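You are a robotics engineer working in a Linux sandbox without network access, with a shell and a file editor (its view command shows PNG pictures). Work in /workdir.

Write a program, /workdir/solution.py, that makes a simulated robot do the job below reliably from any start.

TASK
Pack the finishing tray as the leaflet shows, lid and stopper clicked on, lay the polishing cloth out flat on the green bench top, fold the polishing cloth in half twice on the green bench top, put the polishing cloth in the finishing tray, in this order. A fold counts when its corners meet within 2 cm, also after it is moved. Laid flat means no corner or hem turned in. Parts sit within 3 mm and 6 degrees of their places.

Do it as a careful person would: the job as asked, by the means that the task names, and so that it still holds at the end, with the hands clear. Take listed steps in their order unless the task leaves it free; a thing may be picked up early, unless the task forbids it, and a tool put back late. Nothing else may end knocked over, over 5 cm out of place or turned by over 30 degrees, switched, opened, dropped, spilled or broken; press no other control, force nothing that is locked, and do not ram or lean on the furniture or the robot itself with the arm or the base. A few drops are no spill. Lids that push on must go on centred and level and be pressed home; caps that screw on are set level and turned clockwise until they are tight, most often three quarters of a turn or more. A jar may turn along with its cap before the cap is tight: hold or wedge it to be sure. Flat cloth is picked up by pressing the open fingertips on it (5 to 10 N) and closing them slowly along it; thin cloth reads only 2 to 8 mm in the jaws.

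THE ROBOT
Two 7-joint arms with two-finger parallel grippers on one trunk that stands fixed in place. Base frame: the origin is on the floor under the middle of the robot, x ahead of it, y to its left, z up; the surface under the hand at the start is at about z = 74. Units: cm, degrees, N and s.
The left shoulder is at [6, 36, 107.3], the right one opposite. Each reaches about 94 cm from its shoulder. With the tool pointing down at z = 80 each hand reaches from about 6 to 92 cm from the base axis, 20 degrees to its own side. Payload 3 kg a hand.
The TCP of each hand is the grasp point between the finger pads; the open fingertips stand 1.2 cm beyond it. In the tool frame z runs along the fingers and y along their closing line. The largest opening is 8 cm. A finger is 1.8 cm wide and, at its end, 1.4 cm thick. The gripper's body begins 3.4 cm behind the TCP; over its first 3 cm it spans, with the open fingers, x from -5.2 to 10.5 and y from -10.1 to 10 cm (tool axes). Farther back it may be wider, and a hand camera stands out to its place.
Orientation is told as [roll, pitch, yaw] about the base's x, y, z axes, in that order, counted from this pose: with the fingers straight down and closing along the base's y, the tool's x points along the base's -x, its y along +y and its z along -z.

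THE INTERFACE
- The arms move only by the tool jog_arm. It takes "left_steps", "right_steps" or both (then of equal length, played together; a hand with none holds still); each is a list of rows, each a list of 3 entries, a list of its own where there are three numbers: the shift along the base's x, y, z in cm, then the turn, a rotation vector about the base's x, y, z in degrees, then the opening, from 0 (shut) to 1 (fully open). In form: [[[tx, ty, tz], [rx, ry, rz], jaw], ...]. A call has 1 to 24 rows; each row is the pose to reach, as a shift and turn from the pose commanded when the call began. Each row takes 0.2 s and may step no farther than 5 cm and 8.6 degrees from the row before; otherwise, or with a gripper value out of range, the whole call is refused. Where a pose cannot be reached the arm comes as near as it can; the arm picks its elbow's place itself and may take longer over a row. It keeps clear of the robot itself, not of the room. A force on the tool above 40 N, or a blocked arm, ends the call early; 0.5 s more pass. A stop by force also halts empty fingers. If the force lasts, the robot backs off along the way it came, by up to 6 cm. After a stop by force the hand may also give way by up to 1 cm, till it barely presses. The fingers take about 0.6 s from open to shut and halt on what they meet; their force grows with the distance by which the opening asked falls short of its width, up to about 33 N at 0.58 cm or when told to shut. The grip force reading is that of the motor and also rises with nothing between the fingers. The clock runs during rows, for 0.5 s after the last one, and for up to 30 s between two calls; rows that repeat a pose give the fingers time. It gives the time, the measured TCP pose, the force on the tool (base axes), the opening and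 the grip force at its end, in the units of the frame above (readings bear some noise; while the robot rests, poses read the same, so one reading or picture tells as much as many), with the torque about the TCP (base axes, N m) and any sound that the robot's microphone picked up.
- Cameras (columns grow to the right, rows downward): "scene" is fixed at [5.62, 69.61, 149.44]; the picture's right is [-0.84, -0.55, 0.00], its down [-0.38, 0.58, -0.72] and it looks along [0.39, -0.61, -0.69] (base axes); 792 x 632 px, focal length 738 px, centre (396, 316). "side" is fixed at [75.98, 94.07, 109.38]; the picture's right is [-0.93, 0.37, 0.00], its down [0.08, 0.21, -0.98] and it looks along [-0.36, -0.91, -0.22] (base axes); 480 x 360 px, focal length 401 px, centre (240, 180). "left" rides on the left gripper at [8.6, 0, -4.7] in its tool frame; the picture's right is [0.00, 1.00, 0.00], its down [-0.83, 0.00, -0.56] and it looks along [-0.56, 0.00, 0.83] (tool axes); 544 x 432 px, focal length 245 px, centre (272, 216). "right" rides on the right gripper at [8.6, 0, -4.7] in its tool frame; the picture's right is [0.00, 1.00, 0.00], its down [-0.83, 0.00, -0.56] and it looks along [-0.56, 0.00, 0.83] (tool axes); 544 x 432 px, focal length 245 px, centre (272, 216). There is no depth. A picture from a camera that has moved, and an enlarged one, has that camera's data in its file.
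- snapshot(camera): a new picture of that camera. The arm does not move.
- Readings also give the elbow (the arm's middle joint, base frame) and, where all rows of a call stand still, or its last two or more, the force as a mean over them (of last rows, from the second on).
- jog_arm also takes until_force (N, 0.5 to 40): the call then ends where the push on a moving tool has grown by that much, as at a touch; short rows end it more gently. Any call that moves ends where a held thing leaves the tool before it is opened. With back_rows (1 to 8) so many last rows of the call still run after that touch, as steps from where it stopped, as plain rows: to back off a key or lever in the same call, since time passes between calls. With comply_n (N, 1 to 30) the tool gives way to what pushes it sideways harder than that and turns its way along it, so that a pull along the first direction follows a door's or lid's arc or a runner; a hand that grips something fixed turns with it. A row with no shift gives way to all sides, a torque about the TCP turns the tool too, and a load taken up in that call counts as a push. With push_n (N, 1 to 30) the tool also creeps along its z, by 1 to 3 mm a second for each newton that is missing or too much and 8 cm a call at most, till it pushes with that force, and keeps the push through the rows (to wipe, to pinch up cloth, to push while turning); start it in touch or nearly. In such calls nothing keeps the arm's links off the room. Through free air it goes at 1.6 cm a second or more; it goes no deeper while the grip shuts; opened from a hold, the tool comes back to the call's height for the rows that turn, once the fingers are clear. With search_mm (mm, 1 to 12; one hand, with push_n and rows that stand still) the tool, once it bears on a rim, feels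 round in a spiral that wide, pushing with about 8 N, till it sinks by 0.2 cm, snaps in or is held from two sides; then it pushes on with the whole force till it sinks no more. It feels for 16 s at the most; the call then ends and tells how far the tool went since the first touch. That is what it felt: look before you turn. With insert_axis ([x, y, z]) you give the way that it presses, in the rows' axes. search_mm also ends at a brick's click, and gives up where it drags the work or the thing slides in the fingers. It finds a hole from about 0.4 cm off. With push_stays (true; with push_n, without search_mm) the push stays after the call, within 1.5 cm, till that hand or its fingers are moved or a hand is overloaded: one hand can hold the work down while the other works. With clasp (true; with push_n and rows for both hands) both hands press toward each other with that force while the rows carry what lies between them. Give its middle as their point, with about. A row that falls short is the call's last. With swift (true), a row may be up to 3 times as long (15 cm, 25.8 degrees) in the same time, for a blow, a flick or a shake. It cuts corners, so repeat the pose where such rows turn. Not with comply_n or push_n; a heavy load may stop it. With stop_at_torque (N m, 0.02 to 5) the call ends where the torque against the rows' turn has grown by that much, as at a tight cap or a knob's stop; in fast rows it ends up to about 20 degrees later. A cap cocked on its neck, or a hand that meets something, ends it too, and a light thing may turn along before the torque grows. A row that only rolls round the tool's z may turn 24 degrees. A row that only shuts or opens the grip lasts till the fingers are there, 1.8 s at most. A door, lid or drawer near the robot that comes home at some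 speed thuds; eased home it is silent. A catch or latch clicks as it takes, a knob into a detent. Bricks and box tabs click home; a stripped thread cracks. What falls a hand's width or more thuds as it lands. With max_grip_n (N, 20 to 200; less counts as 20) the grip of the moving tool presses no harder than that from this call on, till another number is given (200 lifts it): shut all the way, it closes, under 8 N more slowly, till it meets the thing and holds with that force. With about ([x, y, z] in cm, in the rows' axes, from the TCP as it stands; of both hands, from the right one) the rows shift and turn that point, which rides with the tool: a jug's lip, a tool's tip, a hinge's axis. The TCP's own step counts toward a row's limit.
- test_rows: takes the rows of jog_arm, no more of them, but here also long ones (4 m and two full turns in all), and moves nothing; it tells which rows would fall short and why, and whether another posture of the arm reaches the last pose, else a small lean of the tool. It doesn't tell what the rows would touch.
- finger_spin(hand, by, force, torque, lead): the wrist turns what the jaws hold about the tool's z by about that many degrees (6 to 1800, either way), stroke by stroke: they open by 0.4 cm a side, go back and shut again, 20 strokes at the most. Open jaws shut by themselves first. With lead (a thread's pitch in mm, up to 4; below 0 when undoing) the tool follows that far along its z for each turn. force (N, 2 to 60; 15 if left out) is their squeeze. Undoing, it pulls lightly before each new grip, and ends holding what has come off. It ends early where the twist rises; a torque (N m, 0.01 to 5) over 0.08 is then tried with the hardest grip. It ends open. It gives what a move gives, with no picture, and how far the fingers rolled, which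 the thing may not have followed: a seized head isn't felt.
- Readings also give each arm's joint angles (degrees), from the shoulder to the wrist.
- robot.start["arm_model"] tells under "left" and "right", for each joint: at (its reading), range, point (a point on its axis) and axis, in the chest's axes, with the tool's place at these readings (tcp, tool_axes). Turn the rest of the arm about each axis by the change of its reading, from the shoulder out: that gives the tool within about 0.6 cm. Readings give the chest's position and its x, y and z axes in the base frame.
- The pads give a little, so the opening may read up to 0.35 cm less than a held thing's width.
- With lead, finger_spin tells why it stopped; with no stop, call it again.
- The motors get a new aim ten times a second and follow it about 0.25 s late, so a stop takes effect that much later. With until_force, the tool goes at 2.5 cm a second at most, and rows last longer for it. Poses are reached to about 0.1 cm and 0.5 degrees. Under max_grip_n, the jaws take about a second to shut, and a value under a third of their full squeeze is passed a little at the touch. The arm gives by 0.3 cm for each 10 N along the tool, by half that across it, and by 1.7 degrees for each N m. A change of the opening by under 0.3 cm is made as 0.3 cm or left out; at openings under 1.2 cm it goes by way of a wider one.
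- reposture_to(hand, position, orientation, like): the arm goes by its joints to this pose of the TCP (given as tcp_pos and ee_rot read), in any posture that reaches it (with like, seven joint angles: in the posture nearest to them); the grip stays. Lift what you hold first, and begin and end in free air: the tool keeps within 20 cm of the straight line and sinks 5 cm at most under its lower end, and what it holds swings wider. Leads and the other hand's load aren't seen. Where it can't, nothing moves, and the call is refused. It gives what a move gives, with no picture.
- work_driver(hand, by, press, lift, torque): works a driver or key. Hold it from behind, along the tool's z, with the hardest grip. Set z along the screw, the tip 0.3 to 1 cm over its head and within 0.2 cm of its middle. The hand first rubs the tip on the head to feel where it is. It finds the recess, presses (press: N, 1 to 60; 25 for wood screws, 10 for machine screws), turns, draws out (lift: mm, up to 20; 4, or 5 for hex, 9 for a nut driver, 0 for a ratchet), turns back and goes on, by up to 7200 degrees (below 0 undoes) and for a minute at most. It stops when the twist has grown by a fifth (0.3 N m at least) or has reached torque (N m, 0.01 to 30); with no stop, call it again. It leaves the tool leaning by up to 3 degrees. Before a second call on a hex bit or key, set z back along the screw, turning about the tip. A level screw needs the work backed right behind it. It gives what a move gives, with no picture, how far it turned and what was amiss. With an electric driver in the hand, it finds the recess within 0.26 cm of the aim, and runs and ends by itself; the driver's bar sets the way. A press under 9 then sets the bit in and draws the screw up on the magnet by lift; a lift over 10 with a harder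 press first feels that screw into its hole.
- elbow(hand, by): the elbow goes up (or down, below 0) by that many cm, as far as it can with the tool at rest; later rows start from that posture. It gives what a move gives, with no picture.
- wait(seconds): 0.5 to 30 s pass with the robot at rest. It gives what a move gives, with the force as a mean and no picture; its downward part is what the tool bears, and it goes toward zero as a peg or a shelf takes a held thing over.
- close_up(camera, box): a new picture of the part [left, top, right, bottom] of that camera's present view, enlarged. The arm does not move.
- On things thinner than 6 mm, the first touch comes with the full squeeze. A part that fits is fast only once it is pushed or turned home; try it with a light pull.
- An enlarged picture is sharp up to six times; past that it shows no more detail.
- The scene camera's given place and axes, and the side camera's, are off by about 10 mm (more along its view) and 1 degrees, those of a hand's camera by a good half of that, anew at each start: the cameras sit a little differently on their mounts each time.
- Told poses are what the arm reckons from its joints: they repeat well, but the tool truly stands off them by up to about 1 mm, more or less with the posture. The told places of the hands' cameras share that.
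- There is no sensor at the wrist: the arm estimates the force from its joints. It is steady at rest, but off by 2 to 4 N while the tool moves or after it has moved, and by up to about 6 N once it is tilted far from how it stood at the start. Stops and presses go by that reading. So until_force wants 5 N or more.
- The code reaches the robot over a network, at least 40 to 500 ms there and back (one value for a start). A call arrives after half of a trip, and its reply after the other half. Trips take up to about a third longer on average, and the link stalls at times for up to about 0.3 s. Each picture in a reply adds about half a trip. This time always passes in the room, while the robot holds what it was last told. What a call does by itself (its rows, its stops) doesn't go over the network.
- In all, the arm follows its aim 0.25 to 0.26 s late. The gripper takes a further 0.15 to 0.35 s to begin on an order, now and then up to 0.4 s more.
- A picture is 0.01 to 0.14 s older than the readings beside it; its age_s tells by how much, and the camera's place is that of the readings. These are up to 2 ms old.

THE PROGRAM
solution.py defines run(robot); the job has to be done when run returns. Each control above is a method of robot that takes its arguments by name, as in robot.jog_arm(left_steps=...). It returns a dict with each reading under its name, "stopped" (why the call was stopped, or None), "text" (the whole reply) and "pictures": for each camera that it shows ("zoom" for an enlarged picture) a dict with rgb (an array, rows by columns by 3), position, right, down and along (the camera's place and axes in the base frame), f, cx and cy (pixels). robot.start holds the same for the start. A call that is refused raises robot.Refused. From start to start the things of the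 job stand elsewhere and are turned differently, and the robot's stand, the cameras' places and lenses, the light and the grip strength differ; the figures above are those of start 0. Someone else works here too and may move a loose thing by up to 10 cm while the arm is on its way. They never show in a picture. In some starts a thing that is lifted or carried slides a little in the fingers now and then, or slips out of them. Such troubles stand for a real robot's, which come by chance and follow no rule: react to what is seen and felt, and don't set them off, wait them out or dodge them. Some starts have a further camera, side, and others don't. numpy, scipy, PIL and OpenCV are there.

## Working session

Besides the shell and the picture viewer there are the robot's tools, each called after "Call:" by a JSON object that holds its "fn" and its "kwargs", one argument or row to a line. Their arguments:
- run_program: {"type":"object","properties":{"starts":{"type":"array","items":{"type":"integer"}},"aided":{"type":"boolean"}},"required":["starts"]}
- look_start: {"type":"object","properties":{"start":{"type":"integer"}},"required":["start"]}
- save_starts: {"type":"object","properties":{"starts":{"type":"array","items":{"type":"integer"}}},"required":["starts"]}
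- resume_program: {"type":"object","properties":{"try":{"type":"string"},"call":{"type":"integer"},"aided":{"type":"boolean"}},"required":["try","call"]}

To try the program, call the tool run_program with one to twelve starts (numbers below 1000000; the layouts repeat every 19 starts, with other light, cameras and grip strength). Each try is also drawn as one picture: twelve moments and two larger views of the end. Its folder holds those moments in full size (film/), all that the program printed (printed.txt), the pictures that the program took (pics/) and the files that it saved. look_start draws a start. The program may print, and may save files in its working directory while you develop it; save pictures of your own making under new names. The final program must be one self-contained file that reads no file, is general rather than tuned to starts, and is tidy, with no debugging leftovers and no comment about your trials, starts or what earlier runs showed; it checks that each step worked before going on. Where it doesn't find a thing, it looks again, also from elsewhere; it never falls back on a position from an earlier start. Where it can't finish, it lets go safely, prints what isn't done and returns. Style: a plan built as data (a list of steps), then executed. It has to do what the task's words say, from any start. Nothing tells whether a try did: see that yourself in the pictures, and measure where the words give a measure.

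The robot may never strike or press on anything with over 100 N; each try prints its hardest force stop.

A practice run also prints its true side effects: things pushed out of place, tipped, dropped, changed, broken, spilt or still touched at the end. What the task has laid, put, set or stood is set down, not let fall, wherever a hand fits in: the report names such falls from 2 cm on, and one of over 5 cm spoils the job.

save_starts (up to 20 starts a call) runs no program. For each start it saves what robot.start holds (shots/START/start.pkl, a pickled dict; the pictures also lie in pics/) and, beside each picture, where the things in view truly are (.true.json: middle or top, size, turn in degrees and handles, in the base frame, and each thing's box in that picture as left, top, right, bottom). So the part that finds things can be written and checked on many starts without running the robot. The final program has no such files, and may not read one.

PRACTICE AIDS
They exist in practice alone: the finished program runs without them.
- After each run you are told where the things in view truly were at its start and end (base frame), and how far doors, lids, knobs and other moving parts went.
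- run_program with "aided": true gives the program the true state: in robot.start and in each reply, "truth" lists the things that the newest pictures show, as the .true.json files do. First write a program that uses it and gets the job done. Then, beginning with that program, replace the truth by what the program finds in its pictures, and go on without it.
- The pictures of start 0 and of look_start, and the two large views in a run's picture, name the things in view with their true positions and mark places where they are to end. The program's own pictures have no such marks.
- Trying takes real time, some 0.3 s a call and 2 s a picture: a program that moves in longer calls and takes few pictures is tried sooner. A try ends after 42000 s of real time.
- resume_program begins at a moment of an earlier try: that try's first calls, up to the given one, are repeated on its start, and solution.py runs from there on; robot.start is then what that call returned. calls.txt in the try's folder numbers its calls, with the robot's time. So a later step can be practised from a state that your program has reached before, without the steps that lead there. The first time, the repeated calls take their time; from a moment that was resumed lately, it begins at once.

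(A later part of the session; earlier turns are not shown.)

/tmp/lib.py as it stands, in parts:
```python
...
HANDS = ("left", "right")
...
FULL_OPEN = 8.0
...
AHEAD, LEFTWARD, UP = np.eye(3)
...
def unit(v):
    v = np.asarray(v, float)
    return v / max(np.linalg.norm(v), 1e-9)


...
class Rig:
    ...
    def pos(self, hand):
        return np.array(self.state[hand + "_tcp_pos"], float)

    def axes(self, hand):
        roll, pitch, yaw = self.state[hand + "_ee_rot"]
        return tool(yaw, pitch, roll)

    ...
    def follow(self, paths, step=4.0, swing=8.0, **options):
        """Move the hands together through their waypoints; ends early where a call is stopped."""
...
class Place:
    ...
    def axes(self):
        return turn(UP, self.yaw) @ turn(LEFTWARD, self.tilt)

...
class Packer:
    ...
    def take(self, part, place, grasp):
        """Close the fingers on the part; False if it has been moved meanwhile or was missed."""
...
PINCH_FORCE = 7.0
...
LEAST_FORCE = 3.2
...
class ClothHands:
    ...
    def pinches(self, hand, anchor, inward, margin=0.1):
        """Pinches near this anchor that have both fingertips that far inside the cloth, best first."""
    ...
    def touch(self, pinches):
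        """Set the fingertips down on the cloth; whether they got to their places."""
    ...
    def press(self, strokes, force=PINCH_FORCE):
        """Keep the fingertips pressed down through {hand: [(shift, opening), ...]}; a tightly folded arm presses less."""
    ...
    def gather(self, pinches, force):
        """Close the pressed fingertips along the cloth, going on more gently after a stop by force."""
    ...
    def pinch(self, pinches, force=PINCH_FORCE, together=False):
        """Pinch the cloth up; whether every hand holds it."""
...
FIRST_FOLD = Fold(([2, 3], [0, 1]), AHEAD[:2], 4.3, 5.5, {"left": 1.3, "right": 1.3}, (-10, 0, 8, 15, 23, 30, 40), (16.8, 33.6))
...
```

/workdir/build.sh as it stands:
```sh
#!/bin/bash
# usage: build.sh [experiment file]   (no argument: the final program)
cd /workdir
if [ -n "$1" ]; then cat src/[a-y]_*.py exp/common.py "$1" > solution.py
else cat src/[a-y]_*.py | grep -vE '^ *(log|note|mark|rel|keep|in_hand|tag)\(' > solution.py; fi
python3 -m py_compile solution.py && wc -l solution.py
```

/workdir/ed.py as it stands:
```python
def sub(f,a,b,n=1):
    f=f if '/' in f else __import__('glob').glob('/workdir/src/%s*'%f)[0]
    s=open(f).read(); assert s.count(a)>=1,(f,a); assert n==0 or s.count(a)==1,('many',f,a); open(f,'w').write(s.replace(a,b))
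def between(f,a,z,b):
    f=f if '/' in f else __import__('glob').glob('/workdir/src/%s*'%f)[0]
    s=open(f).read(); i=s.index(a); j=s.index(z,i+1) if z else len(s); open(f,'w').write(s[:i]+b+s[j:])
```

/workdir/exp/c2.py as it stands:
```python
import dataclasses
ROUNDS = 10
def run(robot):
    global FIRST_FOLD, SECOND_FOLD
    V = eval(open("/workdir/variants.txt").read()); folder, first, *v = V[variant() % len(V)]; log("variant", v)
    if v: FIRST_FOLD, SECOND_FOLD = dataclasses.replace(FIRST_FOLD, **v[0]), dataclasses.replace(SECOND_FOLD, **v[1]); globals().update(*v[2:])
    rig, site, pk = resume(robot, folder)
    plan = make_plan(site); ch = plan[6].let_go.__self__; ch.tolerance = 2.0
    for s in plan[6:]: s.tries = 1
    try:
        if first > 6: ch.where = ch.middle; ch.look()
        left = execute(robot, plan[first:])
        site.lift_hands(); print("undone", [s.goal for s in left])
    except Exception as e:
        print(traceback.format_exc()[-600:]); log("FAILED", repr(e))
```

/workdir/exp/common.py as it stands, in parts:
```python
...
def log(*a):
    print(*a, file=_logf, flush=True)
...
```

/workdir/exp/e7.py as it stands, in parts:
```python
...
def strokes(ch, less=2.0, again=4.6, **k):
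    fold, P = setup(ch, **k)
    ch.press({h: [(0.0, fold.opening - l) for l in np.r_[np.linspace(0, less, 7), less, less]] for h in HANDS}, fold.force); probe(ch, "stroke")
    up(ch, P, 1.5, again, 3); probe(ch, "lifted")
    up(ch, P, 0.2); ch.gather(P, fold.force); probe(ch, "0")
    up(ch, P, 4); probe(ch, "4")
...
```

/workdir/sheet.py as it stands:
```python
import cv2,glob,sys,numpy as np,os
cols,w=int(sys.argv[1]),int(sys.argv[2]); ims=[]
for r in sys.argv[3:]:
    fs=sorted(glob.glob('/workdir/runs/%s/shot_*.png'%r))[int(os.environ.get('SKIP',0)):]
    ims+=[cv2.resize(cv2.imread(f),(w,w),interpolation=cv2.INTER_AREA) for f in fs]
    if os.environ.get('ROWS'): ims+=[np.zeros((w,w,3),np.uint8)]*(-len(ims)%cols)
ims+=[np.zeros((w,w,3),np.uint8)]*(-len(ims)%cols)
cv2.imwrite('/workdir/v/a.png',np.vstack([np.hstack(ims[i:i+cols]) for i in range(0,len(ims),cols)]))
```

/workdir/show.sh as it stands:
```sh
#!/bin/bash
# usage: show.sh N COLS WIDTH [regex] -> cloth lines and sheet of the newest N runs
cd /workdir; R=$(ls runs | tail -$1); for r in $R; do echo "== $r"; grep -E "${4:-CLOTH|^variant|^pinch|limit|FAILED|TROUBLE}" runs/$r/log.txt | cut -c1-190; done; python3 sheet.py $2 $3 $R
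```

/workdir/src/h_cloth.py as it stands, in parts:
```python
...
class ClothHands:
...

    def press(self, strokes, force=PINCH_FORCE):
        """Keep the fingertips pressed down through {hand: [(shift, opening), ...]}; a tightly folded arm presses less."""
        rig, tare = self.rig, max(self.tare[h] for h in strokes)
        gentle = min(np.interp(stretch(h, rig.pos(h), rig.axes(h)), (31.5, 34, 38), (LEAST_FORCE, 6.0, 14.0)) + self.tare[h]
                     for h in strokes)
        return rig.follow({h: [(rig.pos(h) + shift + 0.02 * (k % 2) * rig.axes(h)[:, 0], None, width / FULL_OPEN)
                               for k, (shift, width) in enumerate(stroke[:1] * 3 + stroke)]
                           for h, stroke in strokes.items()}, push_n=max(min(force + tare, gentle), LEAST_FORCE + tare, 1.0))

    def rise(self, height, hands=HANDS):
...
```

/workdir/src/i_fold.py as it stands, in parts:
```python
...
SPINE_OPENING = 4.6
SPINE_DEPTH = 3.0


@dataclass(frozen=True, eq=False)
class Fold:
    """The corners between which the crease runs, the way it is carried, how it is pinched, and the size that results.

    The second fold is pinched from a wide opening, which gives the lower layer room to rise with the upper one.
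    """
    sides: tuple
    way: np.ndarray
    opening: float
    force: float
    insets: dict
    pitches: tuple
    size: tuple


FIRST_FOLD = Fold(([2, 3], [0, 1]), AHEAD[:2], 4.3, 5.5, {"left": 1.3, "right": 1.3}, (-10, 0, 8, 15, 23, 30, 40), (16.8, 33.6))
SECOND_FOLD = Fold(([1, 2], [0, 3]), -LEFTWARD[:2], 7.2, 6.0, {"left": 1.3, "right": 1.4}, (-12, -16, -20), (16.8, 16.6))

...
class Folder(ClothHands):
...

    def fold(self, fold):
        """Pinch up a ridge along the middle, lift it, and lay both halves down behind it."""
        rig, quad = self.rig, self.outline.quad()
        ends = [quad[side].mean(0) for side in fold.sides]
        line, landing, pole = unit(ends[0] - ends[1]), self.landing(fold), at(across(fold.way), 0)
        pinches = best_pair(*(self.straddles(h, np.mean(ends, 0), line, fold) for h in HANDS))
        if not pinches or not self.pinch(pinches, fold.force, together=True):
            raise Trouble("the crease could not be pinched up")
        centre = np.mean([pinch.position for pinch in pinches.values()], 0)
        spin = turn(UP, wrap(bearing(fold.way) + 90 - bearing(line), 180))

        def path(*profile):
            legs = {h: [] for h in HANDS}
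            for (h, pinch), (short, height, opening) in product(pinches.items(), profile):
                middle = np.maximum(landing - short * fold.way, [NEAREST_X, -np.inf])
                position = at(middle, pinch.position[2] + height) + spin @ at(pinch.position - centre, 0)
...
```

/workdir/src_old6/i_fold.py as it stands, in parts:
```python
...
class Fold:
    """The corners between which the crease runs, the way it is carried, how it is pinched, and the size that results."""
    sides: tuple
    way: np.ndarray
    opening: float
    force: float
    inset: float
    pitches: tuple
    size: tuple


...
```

```bash
cd /workdir && cp -r src src_old8 && cat > /tmp/e.py <<'EOF'
from ed import *
between('i_','    """The corners between which the crease runs','    sides: tuple','''    """The corners between which the crease runs, the way it is carried, how it is pinched, and the size that results."""
''')
sub('i_','-LEFTWARD[:2], 7.2, 6.0, {"left": 1.3, "right": 1.4}','-LEFTWARD[:2], 4.6, 6.0, {"left": 0.8, "right": 1.2}')
sub('i_','''    def fold(self, fold):
''','''    def pinch_doubled(self, pinches, force):
        """Pinch up both layers at both ends of the crease; whether the hands hold them.

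        The lower layer rises in the right fingers only while the left hand holds the spine up, taut against them.
        """
        rig, left, right = self.rig, pinches["left"], pinches["right"]
        if not self.touch(pinches):
            return False
        self.press({"right": [(0.0, right.opening)]}, force, push_stays=True)
        self.gather({"left": left}, force)
        span = left.position - right.position
        radius = np.linalg.norm(span) - 1.0
        rig.follow({"left": [(left.position + UP * z + unit(span) * (np.sqrt(radius ** 2 - z ** 2) - radius), None, 0.0)
                             for z in np.linspace(0.7, SPINE_LIFT, 7)]})
        self.gather({"right": right}, force)
        rig.follow({h: [(pinch.position + UP * SPINE_LIFT, None, 0.0)] for h, pinch in pinches.items()}, step=1.0)
        log("pinched", *[rig.width(h) for h in pinches])
        return all(map(self.holds, HANDS))

    def fold(self, fold):
''')
sub('i_','''        if not pinches or not self.pinch(pinches, fold.force, together=True):
''','''        take = partial(self.pinch, together=True) if fold is FIRST_FOLD else self.pinch_doubled
        if not pinches or not take(pinches, fold.force):
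''')
sub('i_','SPINE_DEPTH = 3.0\n','SPINE_DEPTH = 3.0\nSPINE_LIFT = 4.5\n')
sub('h_','def press(self, strokes, force=PINCH_FORCE):','def press(self, strokes, force=PINCH_FORCE, **options):')
sub('h_','''        return rig.follow({h: [(rig.pos(h) + shift + 0.02 * (k % 2) * rig.axes(h)[:, 0], None, width / FULL_OPEN)
                               for k, (shift, width) in enumerate(stroke[:1] * 3 + stroke)]
                           for h, stroke in strokes.items()}, push_n=max(min(force + tare, gentle), LEAST_FORCE + tare, 1.0))
''','''        force = max(min(force + tare, gentle), LEAST_FORCE + tare, 1.0)
        return rig.follow({h: [(rig.pos(h) + shift + 0.02 * (k % 2) * rig.axes(h)[:, 0], None, width / FULL_OPEN)
                               for k, (shift, width) in enumerate(stroke[:1] * 3 + stroke)]
                           for h, stroke in strokes.items()}, push_n=force, **options)
''')
EOF
PYTHONPATH=. python3 /tmp/e.py && ./build.sh exp/c2.py && echo 0 > variant.txt && cat > variants.txt <<'EOF'
[("095_start4",8),("095_start4",8,{},dict(insets=dict(left=1.2,right=1.5))),("095_start4",8,{},dict(insets=dict(left=0.5,right=0.8)))]
EOF
```

```text
2360 solution.py
```

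Call:
{"fn": "resume_program", "kwargs": {
  "try": "119_start4",
  "call": 322,
  "aided": true
}}

```text
start 4: the program ran to its end; ended at 732 s after 46 calls; force stops 0; side effects: none; picture: runs/120_start4/film.png
truly, at the start (base frame, cm): wax tin middle [46.9, 28.8, 76.0], turned 95.0 degrees; teak oil bottle middle [62.5, 27.2, 78.1], turned 109.0 degrees; cork rubbing block middle [50.4, 2.7, 75.8], turned -119.0 degrees; wax tin lid middle [39.9, 18.5, 74.6], turned -78.0 degrees; bottle stopper middle [55.4, 25.5, 75.2], turned 103.0 degrees; polishing cloth middle [75.5, 12.7, 75.8], its own corners [[68.7, 18.2, 74.1], [64.8, 8.3, 74.3], [86.6, 14.8, 74.3], [83.4, 20.5, 74.1]], 25% lying open; green bench top top [63.5, -15.0, 74.0], turned -90.0 degrees; finishing tray top [48.5, -48.0, 74.6], turned -90.0 degrees; leaflet middle [80.6, -20.0, 87.3], turned -88.0 degrees; finishing tray middle [52.0, -48.0, 75.4], turned -90.0 degrees
truly, at the end (base frame, cm): wax tin middle [63.2, -40.5, 77.2], turned 117.0 degrees; teak oil bottle middle [63.2, -48.3, 79.3], turned 75.0 degrees; cork rubbing block middle [63.1, -55.6, 77.0], turned -90.0 degrees; wax tin lid middle [63.2, -40.5, 79.0], turned -116.0 degrees; bottle stopper middle [63.2, -48.3, 83.4], turned 73.0 degrees; polishing cloth middle [48.4, -48.3, 74.9], its own corners [[39.9, -41.0, 74.9], [40.7, -40.7, 74.7], [40.5, -40.6, 74.8], [39.9, -40.8, 74.8]], 26% lying open; green bench top top [63.5, -15.0, 74.0], turned -90.0 degrees; finishing tray top [48.5, -48.0, 74.6], turned -90.0 degrees; finishing tray middle [52.0, -48.0, 75.4], turned -90.0 degrees; leaflet middle [80.6, -20.0, 87.3], turned -88.0 degrees; double groove rail middle [61.0, -80.5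, 75.1], turned 0.0 degrees; double groove rail middle [54.0, -80.5, 75.1], turned 0.0 degrees; single groove rail middle [47.0, -80.5, 75.1], turned 0.0 degrees
undone []
```

Call:
{"fn": "resume_program", "kwargs": {
  "try": "119_start4",
  "call": 322,
  "aided": true
}}

```text
start 4: the program ran to its end; ended at 737 s after 47 calls; force stops 0; side effects: none; picture: runs/121_start4/film.png
truly, at the start (base frame, cm): wax tin middle [46.9, 28.8, 76.0], turned 95.0 degrees; teak oil bottle middle [62.5, 27.2, 78.1], turned 109.0 degrees; cork rubbing block middle [50.4, 2.7, 75.8], turned -119.0 degrees; wax tin lid middle [39.9, 18.5, 74.6], turned -78.0 degrees; bottle stopper middle [55.4, 25.5, 75.2], turned 103.0 degrees; polishing cloth middle [75.5, 12.7, 75.8], its own corners [[68.7, 18.2, 74.1], [64.8, 8.3, 74.3], [86.6, 14.8, 74.3], [83.4, 20.5, 74.1]], 25% lying open; green bench top top [63.5, -15.0, 74.0], turned -90.0 degrees; finishing tray top [48.5, -48.0, 74.6], turned -90.0 degrees; leaflet middle [80.6, -20.0, 87.3], turned -88.0 degrees; finishing tray middle [52.0, -48.0, 75.4], turned -90.0 degrees
truly, at the end (base frame, cm): wax tin middle [63.2, -40.5, 77.2], turned 117.0 degrees; teak oil bottle middle [63.2, -48.3, 79.3], turned 75.0 degrees; cork rubbing block middle [63.1, -55.6, 77.0], turned -90.0 degrees; wax tin lid middle [63.2, -40.5, 79.0], turned -116.0 degrees; bottle stopper middle [63.2, -48.3, 83.4], turned 73.0 degrees; polishing cloth middle [48.8, -47.4, 74.9], its own corners [[41.1, -39.4, 75.0], [41.1, -39.6, 74.7], [40.9, -39.4, 74.8], [40.9, -39.2, 74.8]], 27% lying open; green bench top top [63.5, -15.0, 74.0], turned -90.0 degrees; finishing tray top [48.5, -48.0, 74.6], turned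 -90.0 degrees; finishing tray middle [52.0, -48.0, 75.4], turned -90.0 degrees; wood stain tin middle [18.0, 82.5, 100.7], turned 0.0 degrees; leaflet middle [80.6, -20.0, 87.3], turned -88.0 degrees; double groove rail middle [61.0, -80.5, 75.1], turned 0.0 degrees; double groove rail middle [54.0, -80.5, 75.1], turned 0.0 degrees; single groove rail middle [47.0, -80.5, 75.1], turned 0.0 degrees
undone []
```

Call:
{"fn": "resume_program", "kwargs": {
  "try": "119_start4",
  "call": 322,
  "aided": true
}}

```text
start 4: the program ran to its end; ended at 694 s after 32 calls; force stops 0; side effects: none; picture: runs/122_start4/film.png
truly, at the start (base frame, cm): wax tin middle [46.9, 28.8, 76.0], turned 95.0 degrees; teak oil bottle middle [62.5, 27.2, 78.1], turned 109.0 degrees; cork rubbing block middle [50.4, 2.7, 75.8], turned -119.0 degrees; wax tin lid middle [39.9, 18.5, 74.6], turned -78.0 degrees; bottle stopper middle [55.4, 25.5, 75.2], turned 103.0 degrees; polishing cloth middle [75.5, 12.7, 75.8], its own corners [[68.7, 18.2, 74.1], [64.8, 8.3, 74.3], [86.6, 14.8, 74.3], [83.4, 20.5, 74.1]], 25% lying open; green bench top top [63.5, -15.0, 74.0], turned -90.0 degrees; finishing tray top [48.5, -48.0, 74.6], turned -90.0 degrees; leaflet middle [80.6, -20.0, 87.3], turned -88.0 degrees; finishing tray middle [52.0, -48.0, 75.4], turned -90.0 degrees
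truly, at the end (base frame, cm): wax tin middle [63.2, -40.5, 77.2], turned 117.0 degrees; teak oil bottle middle [63.2, -48.3, 79.3], turned 75.0 degrees; cork rubbing block middle [63.1, -55.6, 77.0], turned -90.0 degrees; wax tin lid middle [63.2, -40.5, 79.0], turned -116.0 degrees; bottle stopper middle [63.2, -48.3, 83.4], turned 73.0 degrees; polishing cloth middle [50.3, -15.0, 74.5], its own corners [[41.5, -7.5, 74.1], [39.4, -10.1, 74.1], [48.5, -8.3, 74.1], [51.1, -2.4, 74.1]], 31% lying open; green bench top top [63.5, -15.0, 74.0], turned -90.0 degrees; finishing tray top [48.5, -48.0, 74.6], turned -90.0 degrees
Could not fold the cloth in half again: the cloth's corners do not meet
undone ['fold the cloth in half again', 'put the cloth in the tray']
```

```bash
cd /workdir && ROWS=1 ./show.sh 3 6 2000
```

```text
== 120_start4
variant []
CLOTH #7 look1  A0.51 slack 8.5 ext [17.1 33.6] 42.4,10.7,0.1 42.3,-22.2,0.5 42.3,-22.8,0.1 42.5,11.0,0.1 | pairs 0.3 0.7 top 1.1 open 0.49
pinched 0.22 0.45
CLOTH #21 hang 40.0,4.8,2.4 40.0,2.0,2.6 39.7,3.4,1.4 40.3,4.8,1.4 | spread 3.1 top 18.5 open 0.07
CLOTH #32 look2 fold A0.25 slack 12.6 ext [17.1 16.6] 41.8,-7.4,0.2 41.9,-9.1,0.1 42.3,-7.8,0.1 41.7,-7.3,0.1 | spread 1.8 top 2.3 open 0.26
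CLOTH #35 tray 41.8,-7.4,0.2 41.9,-9.1,0.1 42.3,-7.8,0.1 41.7,-7.3,0.1 | spread 1.8 top 2.3 open 0.26
pinch right stretch 38 tare -1.0 z 0.05 w 0.78
pinched 0.53
CLOTH #41 swept 40.3,-8.3,0.2 40.6,-9.7,0.1 40.8,-8.4,0.1 40.2,-8.0,0.1 | spread 1.7 top 4.1 open 0.24
CLOTH #46 tray 39.9,-41.0,0.9 40.7,-40.7,0.7 40.5,-40.6,0.8 39.9,-40.8,0.8 | spread 0.9 top 2.5 open 0.26
== 121_start4
variant [{}, {'insets': {'left': 1.2, 'right': 1.5}}]
CLOTH #7 look1  A0.51 slack 8.5 ext [17.1 33.6] 42.4,10.7,0.1 42.3,-22.2,0.5 42.3,-22.8,0.1 42.5,11.0,0.1 | pairs 0.3 0.7 top 1.1 open 0.49
pinched 0.39 0.36
CLOTH #22 hang 39.7,5.0,2.2 40.0,1.7,2.5 40.0,3.2,1.4 39.9,5.0,1.5 | spread 3.4 top 18.4 open 0.06
CLOTH #33 look2 fold A0.25 slack 12.4 ext [16.9 16.6] 40.5,-7.4,0.2 40.1,-8.8,0.1 40.3,-7.6,0.1 40.3,-7.2,0.1 | spread 1.6 top 1.7 open 0.27
CLOTH #36 tray 40.5,-7.4,0.2 40.1,-8.8,0.1 40.3,-7.6,0.1 40.3,-7.2,0.1 | spread 1.6 top 1.7 open 0.27
pinch right stretch 37 tare -1.7 z -0.00 w 0.53
pinched 0.5
CLOTH #42 swept 40.2,-6.6,0.3 39.9,-7.9,0.1 40.1,-6.7,0.1 40.0,-6.3,0.1 | spread 1.6 top 4.1 open 0.25
CLOTH #47 tray 41.1,-39.4,1.0 41.1,-39.6,0.7 40.9,-39.4,0.8 40.9,-39.2,0.8 | spread 0.5 top 2.3 open 0.27
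== 122_start4
variant [{}, {'insets': {'left': 0.5, 'right': 0.8}}]
CLOTH #7 look1  A0.51 slack 8.6 ext [16.9 33.6] 42.4,10.7,0.1 42.3,-22.2,0.5 42.3,-22.8,0.1 42.5,11.0,0.1 | pairs 0.3 0.7 top 1.1 open 0.49
pinched 0.22 0.2
CLOTH #21 hang 40.7,5.3,2.3 40.3,2.7,2.5 49.2,-1.6,0.1 46.6,6.8,0.1 | spread 11.2 top 18.5 open 0.11
CLOTH #32 look2 fold A0.31 slack 13.7 ext [21.8 21.6] 41.5,-7.5,0.1 39.4,-10.1,0.1 48.5,-8.3,0.1 51.1,-2.4,0.1 | spread 14.0 top 3.0 open 0.31
TROUBLE fold the cloth in half again the cloth's corners do not meet
```

View /workdir/v/a.png

```text
read_image /workdir/v/a.png failed: ret.returncode=1, ret.stderr=b'convert: the picture is 12000x6000 pixels; each side may be at most 4096\n'
```

```bash
cd /workdir && cat sheet.py; ROWS=1 ./show.sh 3 6 300 >/dev/null
```

```text
import cv2,glob,sys,numpy as np,os
cols,w=int(sys.argv[1]),int(sys.argv[2]); ims=[]
for r in sys.argv[3:]:
    fs=sorted(glob.glob('/workdir/runs/%s/shot_*.png'%r))[int(os.environ.get('SKIP',0)):]
    ims+=[cv2.resize(cv2.imread(f),(w,w),interpolation=cv2.INTER_AREA) for f in fs]
    if os.environ.get('ROWS'): ims+=[np.zeros((w,w,3),np.uint8)]*(-len(ims)%cols)
ims+=[np.zeros((w,w,3),np.uint8)]*(-len(ims)%cols)
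cv2.imwrite('/workdir/v/a.png',np.vstack([np.hstack(ims[i:i+cols]) for i in range(0,len(ims),cols)]))
```

View /workdir/v/a.png

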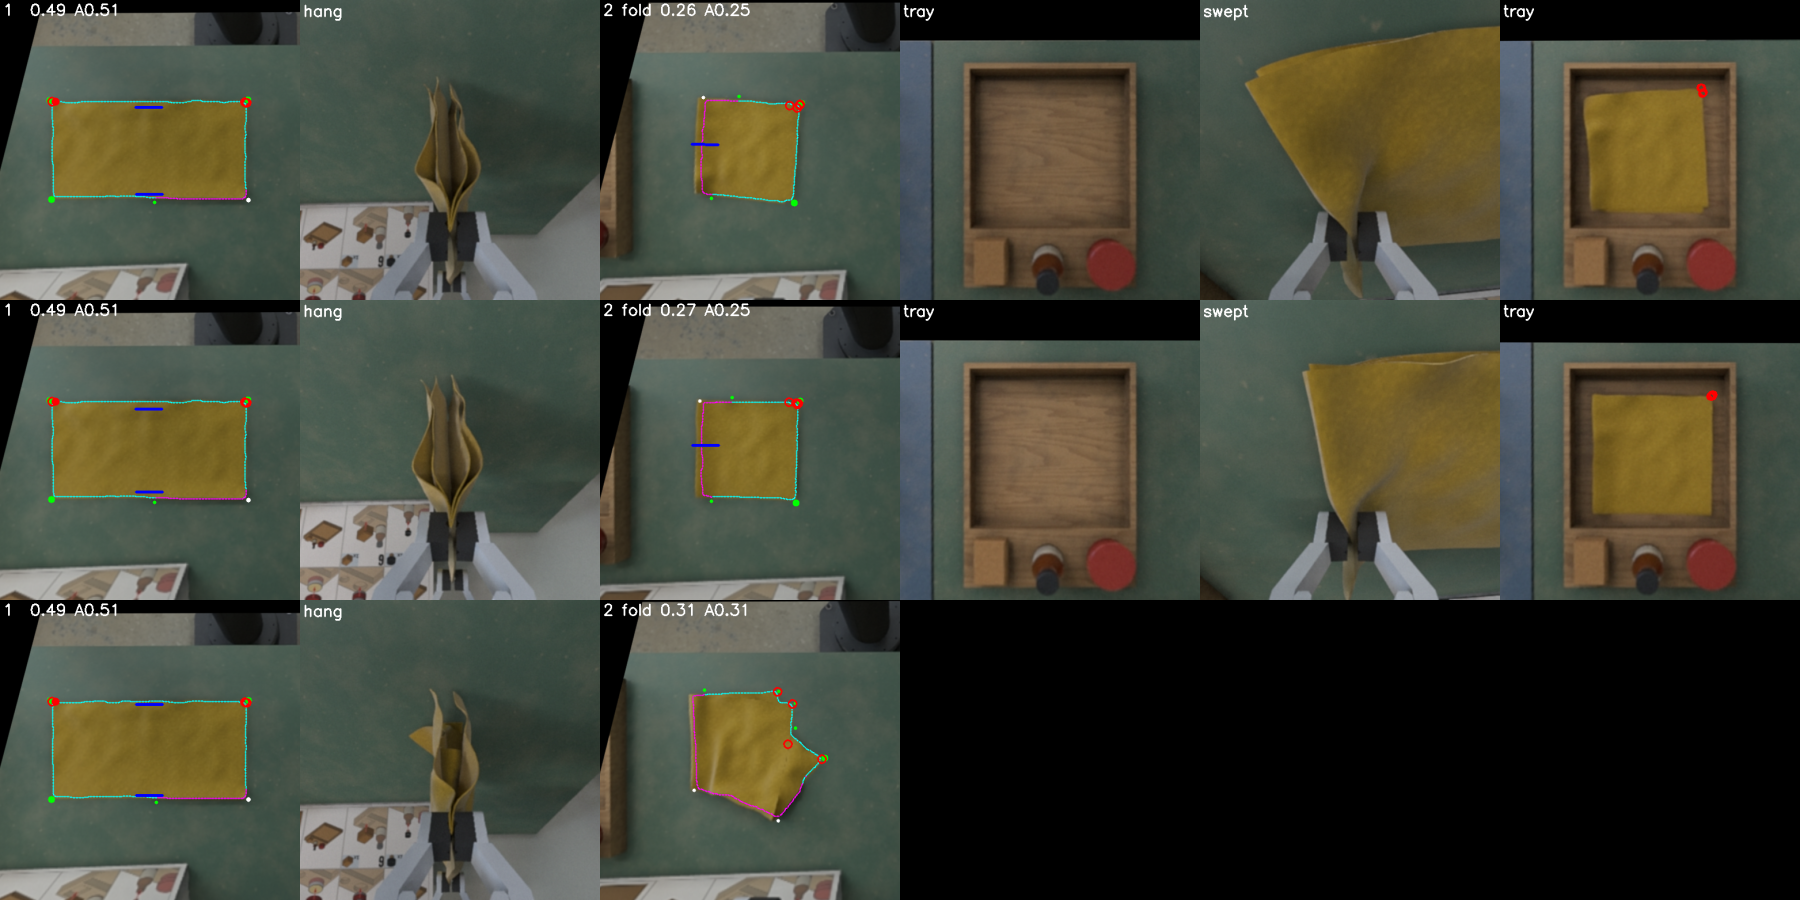

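```bash
cd /workdir && echo 0 > variant.txt && cat > variants.txt <<'EOF'
[("095_start4",8,{},dict(insets=dict(left=1.2,right=0.8))),("095_start4",8,{},dict(insets=dict(left=0.5,right=1.5))),("095_start4",8,{},dict(insets=dict(left=1.6,right=1.9))),("095_start4",8,{},dict(insets=dict(left=1.2,right=2.4))),("095_start4",8,{},dict(insets=dict(left=2.0,right=1.5)))]
EOF
```

```text
(no output)
```

Call:
{"fn": "resume_program", "kwargs": {
  "try": "122_start4",
  "call": 322,
  "aided": true
}}

```text
start 4: the program ran to its end; ended at 729 s after 46 calls; force stops 0; side effects: none; picture: runs/123_start4/film.png
truly, at the start (base frame, cm): wax tin middle [46.9, 28.8, 76.0], turned 95.0 degrees; teak oil bottle middle [62.5, 27.2, 78.1], turned 109.0 degrees; cork rubbing block middle [50.4, 2.7, 75.8], turned -119.0 degrees; wax tin lid middle [39.9, 18.5, 74.6], turned -78.0 degrees; bottle stopper middle [55.4, 25.5, 75.2], turned 103.0 degrees; polishing cloth middle [75.5, 12.7, 75.8], its own corners [[68.7, 18.2, 74.1], [64.8, 8.3, 74.3], [86.6, 14.8, 74.3], [83.4, 20.5, 74.1]], 25% lying open; green bench top top [63.5, -15.0, 74.0], turned -90.0 degrees; finishing tray top [48.5, -48.0, 74.6], turned -90.0 degrees; leaflet middle [80.6, -20.0, 87.3], turned -88.0 degrees; finishing tray middle [52.0, -48.0, 75.4], turned -90.0 degrees
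truly, at the end (base frame, cm): wax tin middle [63.2, -40.5, 77.2], turned 117.0 degrees; teak oil bottle middle [63.2, -48.3, 79.3], turned 75.0 degrees; cork rubbing block middle [63.1, -55.6, 77.0], turned -90.0 degrees; wax tin lid middle [63.2, -40.5, 79.0], turned -116.0 degrees; bottle stopper middle [63.2, -48.3, 83.4], turned 73.0 degrees; polishing cloth middle [48.3, -47.8, 75.0], its own corners [[38.3, -43.2, 74.7], [40.6, -39.8, 74.7], [40.4, -39.8, 74.8], [40.3, -39.6, 74.9]], 26% lying open; green bench top top [63.5, -15.0, 74.0], turned -90.0 degrees; finishing tray top [48.5, -48.0, 74.6], turned -90.0 degrees; finishing tray middle [52.0, -48.0, 75.4], turned -90.0 degrees; wood stain tin middle [18.0, 82.5, 100.7], turned 0.0 degrees; leaflet middle [80.6, -20.0, 87.3], turned -88.0 degrees; double groove rail middle [61.0, -80.5, 75.1], turned 0.0 degrees; double groove rail middle [54.0, -80.5, 75.1], turned 0.0 degrees; single groove rail middle [47.0, -80.5, 75.1], turned 0.0 degrees
undone []
```

Call:
{"fn": "resume_program", "kwargs": {
  "try": "122_start4",
  "call": 322,
  "aided": true
}}

```text
start 4: the program ran to its end; ended at 733 s after 46 calls; force stops 0; side effects: none; picture: runs/124_start4/film.png
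truly, at the start (base frame, cm): wax tin middle [46.9, 28.8, 76.0], turned 95.0 degrees; teak oil bottle middle [62.5, 27.2, 78.1], turned 109.0 degrees; cork rubbing block middle [50.4, 2.7, 75.8], turned -119.0 degrees; wax tin lid middle [39.9, 18.5, 74.6], turned -78.0 degrees; bottle stopper middle [55.4, 25.5, 75.2], turned 103.0 degrees; polishing cloth middle [75.5, 12.7, 75.8], its own corners [[68.7, 18.2, 74.1], [64.8, 8.3, 74.3], [86.6, 14.8, 74.3], [83.4, 20.5, 74.1]], 25% lying open; green bench top top [63.5, -15.0, 74.0], turned -90.0 degrees; finishing tray top [48.5, -48.0, 74.6], turned -90.0 degrees; leaflet middle [80.6, -20.0, 87.3], turned -88.0 degrees; finishing tray middle [52.0, -48.0, 75.4], turned -90.0 degrees
truly, at the end (base frame, cm): wax tin middle [63.2, -40.5, 77.2], turned 117.0 degrees; teak oil bottle middle [63.2, -48.3, 79.3], turned 75.0 degrees; cork rubbing block middle [63.1, -55.6, 77.0], turned -90.0 degrees; wax tin lid middle [63.2, -40.5, 79.0], turned -116.0 degrees; bottle stopper middle [63.2, -48.3, 83.4], turned 73.0 degrees; polishing cloth middle [48.4, -48.0, 74.9], its own corners [[39.9, -40.9, 75.0], [40.2, -40.6, 74.7], [40.0, -40.5, 74.8], [39.8, -40.6, 74.9]], 25% lying open; green bench top top [63.5, -15.0, 74.0], turned -90.0 degrees; finishing tray top [48.5, -48.0, 74.6], turned -90.0 degrees; finishing tray middle [52.0, -48.0, 75.4], turned -90.0 degrees; wood stain tin middle [18.0, 82.5, 100.7], turned 0.0 degrees; leaflet middle [80.6, -20.0, 87.3], turned -88.0 degrees; double groove rail middle [61.0, -80.5, 75.1], turned 0.0 degrees; double groove rail middle [54.0, -80.5, 75.1], turned 0.0 degrees; single groove rail middle [47.0, -80.5, 75.1], turned 0.0 degrees
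undone []
```

Call:
{"fn": "resume_program", "kwargs": {
  "try": "122_start4",
  "call": 322,
  "aided": true
}}

```text
start 4: the program ran to its end; ended at 699 s after 32 calls; force stops 0; side effects: none; picture: runs/125_start4/film.png
truly, at the start (base frame, cm): wax tin middle [46.9, 28.8, 76.0], turned 95.0 degrees; teak oil bottle middle [62.5, 27.2, 78.1], turned 109.0 degrees; cork rubbing block middle [50.4, 2.7, 75.8], turned -119.0 degrees; wax tin lid middle [39.9, 18.5, 74.6], turned -78.0 degrees; bottle stopper middle [55.4, 25.5, 75.2], turned 103.0 degrees; polishing cloth middle [75.5, 12.7, 75.8], its own corners [[68.7, 18.2, 74.1], [64.8, 8.3, 74.3], [86.6, 14.8, 74.3], [83.4, 20.5, 74.1]], 25% lying open; green bench top top [63.5, -15.0, 74.0], turned -90.0 degrees; finishing tray top [48.5, -48.0, 74.6], turned -90.0 degrees; leaflet middle [80.6, -20.0, 87.3], turned -88.0 degrees; finishing tray middle [52.0, -48.0, 75.4], turned -90.0 degrees
truly, at the end (base frame, cm): wax tin middle [63.2, -40.5, 77.2], turned 117.0 degrees; teak oil bottle middle [63.2, -48.3, 79.3], turned 75.0 degrees; cork rubbing block middle [63.1, -55.6, 77.0], turned -90.0 degrees; wax tin lid middle [63.2, -40.5, 79.0], turned -116.0 degrees; bottle stopper middle [63.2, -48.3, 83.4], turned 73.0 degrees; polishing cloth middle [49.5, -15.1, 74.8], its own corners [[40.6, -7.8, 74.1], [39.4, -10.2, 74.1], [46.6, -9.1, 74.1], [46.9, -3.3, 74.1]], 29% lying open; green bench top top [63.5, -15.0, 74.0], turned -90.0 degrees; finishing tray top [48.5, -48.0, 74.6], turned -90.0 degrees
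Could not fold the cloth in half again: the cloth's corners do not meet
undone ['fold the cloth in half again', 'put the cloth in the tray']
```

Call:
{"fn": "resume_program", "kwargs": {
  "try": "122_start4",
  "call": 322,
  "aided": true
}}

```text
start 4: the program ran to its end; ended at 695 s after 32 calls; force stops 0; side effects: none; picture: runs/126_start4/film.png
truly, at the start (base frame, cm): wax tin middle [46.9, 28.8, 76.0], turned 95.0 degrees; teak oil bottle middle [62.5, 27.2, 78.1], turned 109.0 degrees; cork rubbing block middle [50.4, 2.7, 75.8], turned -119.0 degrees; wax tin lid middle [39.9, 18.5, 74.6], turned -78.0 degrees; bottle stopper middle [55.4, 25.5, 75.2], turned 103.0 degrees; polishing cloth middle [75.5, 12.7, 75.8], its own corners [[68.7, 18.2, 74.1], [64.8, 8.3, 74.3], [86.6, 14.8, 74.3], [83.4, 20.5, 74.1]], 25% lying open; green bench top top [63.5, -15.0, 74.0], turned -90.0 degrees; finishing tray top [48.5, -48.0, 74.6], turned -90.0 degrees; leaflet middle [80.6, -20.0, 87.3], turned -88.0 degrees; finishing tray middle [52.0, -48.0, 75.4], turned -90.0 degrees
truly, at the end (base frame, cm): wax tin middle [63.2, -40.5, 77.2], turned 117.0 degrees; teak oil bottle middle [63.2, -48.3, 79.3], turned 75.0 degrees; cork rubbing block middle [63.1, -55.6, 77.0], turned -90.0 degrees; wax tin lid middle [63.2, -40.5, 79.0], turned -116.0 degrees; bottle stopper middle [63.2, -48.3, 83.4], turned 73.0 degrees; polishing cloth middle [49.1, -15.2, 74.8], its own corners [[40.3, -7.8, 74.1], [38.9, -10.4, 74.1], [46.2, -9.7, 74.1], [46.0, -3.6, 74.1]], 29% lying open; green bench top top [63.5, -15.0, 74.0], turned -90.0 degrees; finishing tray top [48.5, -48.0, 74.6], turned -90.0 degrees
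Could not fold the cloth in half again: the cloth's corners do not meet
undone ['fold the cloth in half again', 'put the cloth in the tray']
```

Call:
{"fn": "resume_program", "kwargs": {
  "try": "122_start4",
  "call": 322,
  "aided": true
}}

```text
start 4: the program ran to its end; ended at 728 s after 46 calls; force stops 0; side effects: none; picture: runs/127_start4/film.png
truly, at the start (base frame, cm): wax tin middle [46.9, 28.8, 76.0], turned 95.0 degrees; teak oil bottle middle [62.5, 27.2, 78.1], turned 109.0 degrees; cork rubbing block middle [50.4, 2.7, 75.8], turned -119.0 degrees; wax tin lid middle [39.9, 18.5, 74.6], turned -78.0 degrees; bottle stopper middle [55.4, 25.5, 75.2], turned 103.0 degrees; polishing cloth middle [75.5, 12.7, 75.8], its own corners [[68.7, 18.2, 74.1], [64.8, 8.3, 74.3], [86.6, 14.8, 74.3], [83.4, 20.5, 74.1]], 25% lying open; green bench top top [63.5, -15.0, 74.0], turned -90.0 degrees; finishing tray top [48.5, -48.0, 74.6], turned -90.0 degrees; leaflet middle [80.6, -20.0, 87.3], turned -88.0 degrees; finishing tray middle [52.0, -48.0, 75.4], turned -90.0 degrees
truly, at the end (base frame, cm): wax tin middle [63.2, -40.5, 77.2], turned 117.0 degrees; teak oil bottle middle [63.2, -48.3, 79.3], turned 75.0 degrees; cork rubbing block middle [63.1, -55.6, 77.0], turned -90.0 degrees; wax tin lid middle [63.2, -40.5, 79.0], turned -116.0 degrees; bottle stopper middle [63.2, -48.3, 83.4], turned 73.0 degrees; polishing cloth middle [48.8, -47.3, 74.9], its own corners [[41.0, -39.4, 74.9], [41.0, -39.7, 74.7], [40.7, -39.4, 74.8], [40.8, -39.3, 74.8]], 26% lying open; green bench top top [63.5, -15.0, 74.0], turned -90.0 degrees; finishing tray top [48.5, -48.0, 74.6], turned -90.0 degrees; finishing tray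 middle [52.0, -48.0, 75.4], turned -90.0 degrees; wood stain tin middle [18.0, 82.5, 100.7], turned 0.0 degrees; leaflet middle [80.6, -20.0, 87.3], turned -88.0 degrees; double groove rail middle [61.0, -80.5, 75.1], turned 0.0 degrees; double groove rail middle [54.0, -80.5, 75.1], turned 0.0 degrees; single groove rail middle [47.0, -80.5, 75.1], turned 0.0 degrees
undone []
```

```bash
cd /workdir && SKIP=1 ROWS=1 ./show.sh 5 5 260 'fold|^variant|^pinched|limit|FAILED|TROUBLE|#4[5-9] tray|#5. tray'
```

```text
== 123_start4
variant [{}, {'insets': {'left': 1.2, 'right': 0.8}}]
pinched 0.25 0.34
move fold
CLOTH #32 look2 fold A0.25 slack 12.3 ext [16.9 16.6] 40.4,-8.1,0.2 39.8,-10.0,0.1 40.2,-8.2,0.1 40.1,-8.3,0.1 | spread 2.0 top 2.0 open 0.26
DONE fold the cloth in half again
pinched 0.34
CLOTH #46 tray 38.3,-43.2,0.7 40.6,-39.8,0.7 40.4,-39.8,0.8 40.3,-39.6,0.9 | spread 4.1 top 3.5 open 0.26
== 124_start4
variant [{}, {'insets': {'left': 0.5, 'right': 1.5}}]
pinched 0.36 0.28
move fold
CLOTH #32 look2 fold A0.25 slack 12.5 ext [16.7 16.6] 39.6,-7.5,0.2 39.2,-9.5,0.1 39.6,-7.8,0.1 39.3,-7.6,0.1 | spread 2.0 top 1.8 open 0.26
DONE fold the cloth in half again
pinched 0.31
CLOTH #46 tray 39.9,-40.9,1.0 40.2,-40.6,0.7 40.0,-40.5,0.8 39.8,-40.6,0.9 | spread 0.5 top 2.2 open 0.25
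== 125_start4
variant [{}, {'insets': {'left': 1.6, 'right': 1.9}}]
pinched 0.45 0.2
move fold
CLOTH #32 look2 fold A0.28 slack 13.0 ext [19.1 20.2] 40.6,-7.8,0.1 39.4,-10.2,0.1 46.6,-9.1,0.1 46.9,-3.3,0.1 | spread 10.2 top 3.8 open 0.29
TROUBLE fold the cloth in half again the cloth's corners do not meet
== 126_start4
variant [{}, {'insets': {'left': 1.2, 'right': 2.4}}]
pinched 0.42 0.2
move fold
CLOTH #32 look2 fold A0.28 slack 13.0 ext [19.3 19.9] 40.3,-7.8,0.1 38.9,-10.4,0.1 46.2,-9.7,0.1 46.0,-3.6,0.1 | spread 9.8 top 3.7 open 0.29
TROUBLE fold the cloth in half again the cloth's corners do not meet
== 127_start4
variant [{}, {'insets': {'left': 2.0, 'right': 1.5}}]
pinched 0.28 0.39
move fold
CLOTH #32 look2 fold A0.25 slack 12.3 ext [16.8 16.7] 40.1,-7.9,0.2 39.9,-9.5,0.1 40.0,-8.0,0.1 40.1,-7.9,0.1 | spread 1.6 top 1.7 open 0.27
DONE fold the cloth in half again
pinched 0.28
CLOTH #46 tray 41.0,-39.4,0.9 41.0,-39.7,0.7 40.7,-39.4,0.8 40.8,-39.3,0.8 | spread 0.5 top 2.4 open 0.26
```

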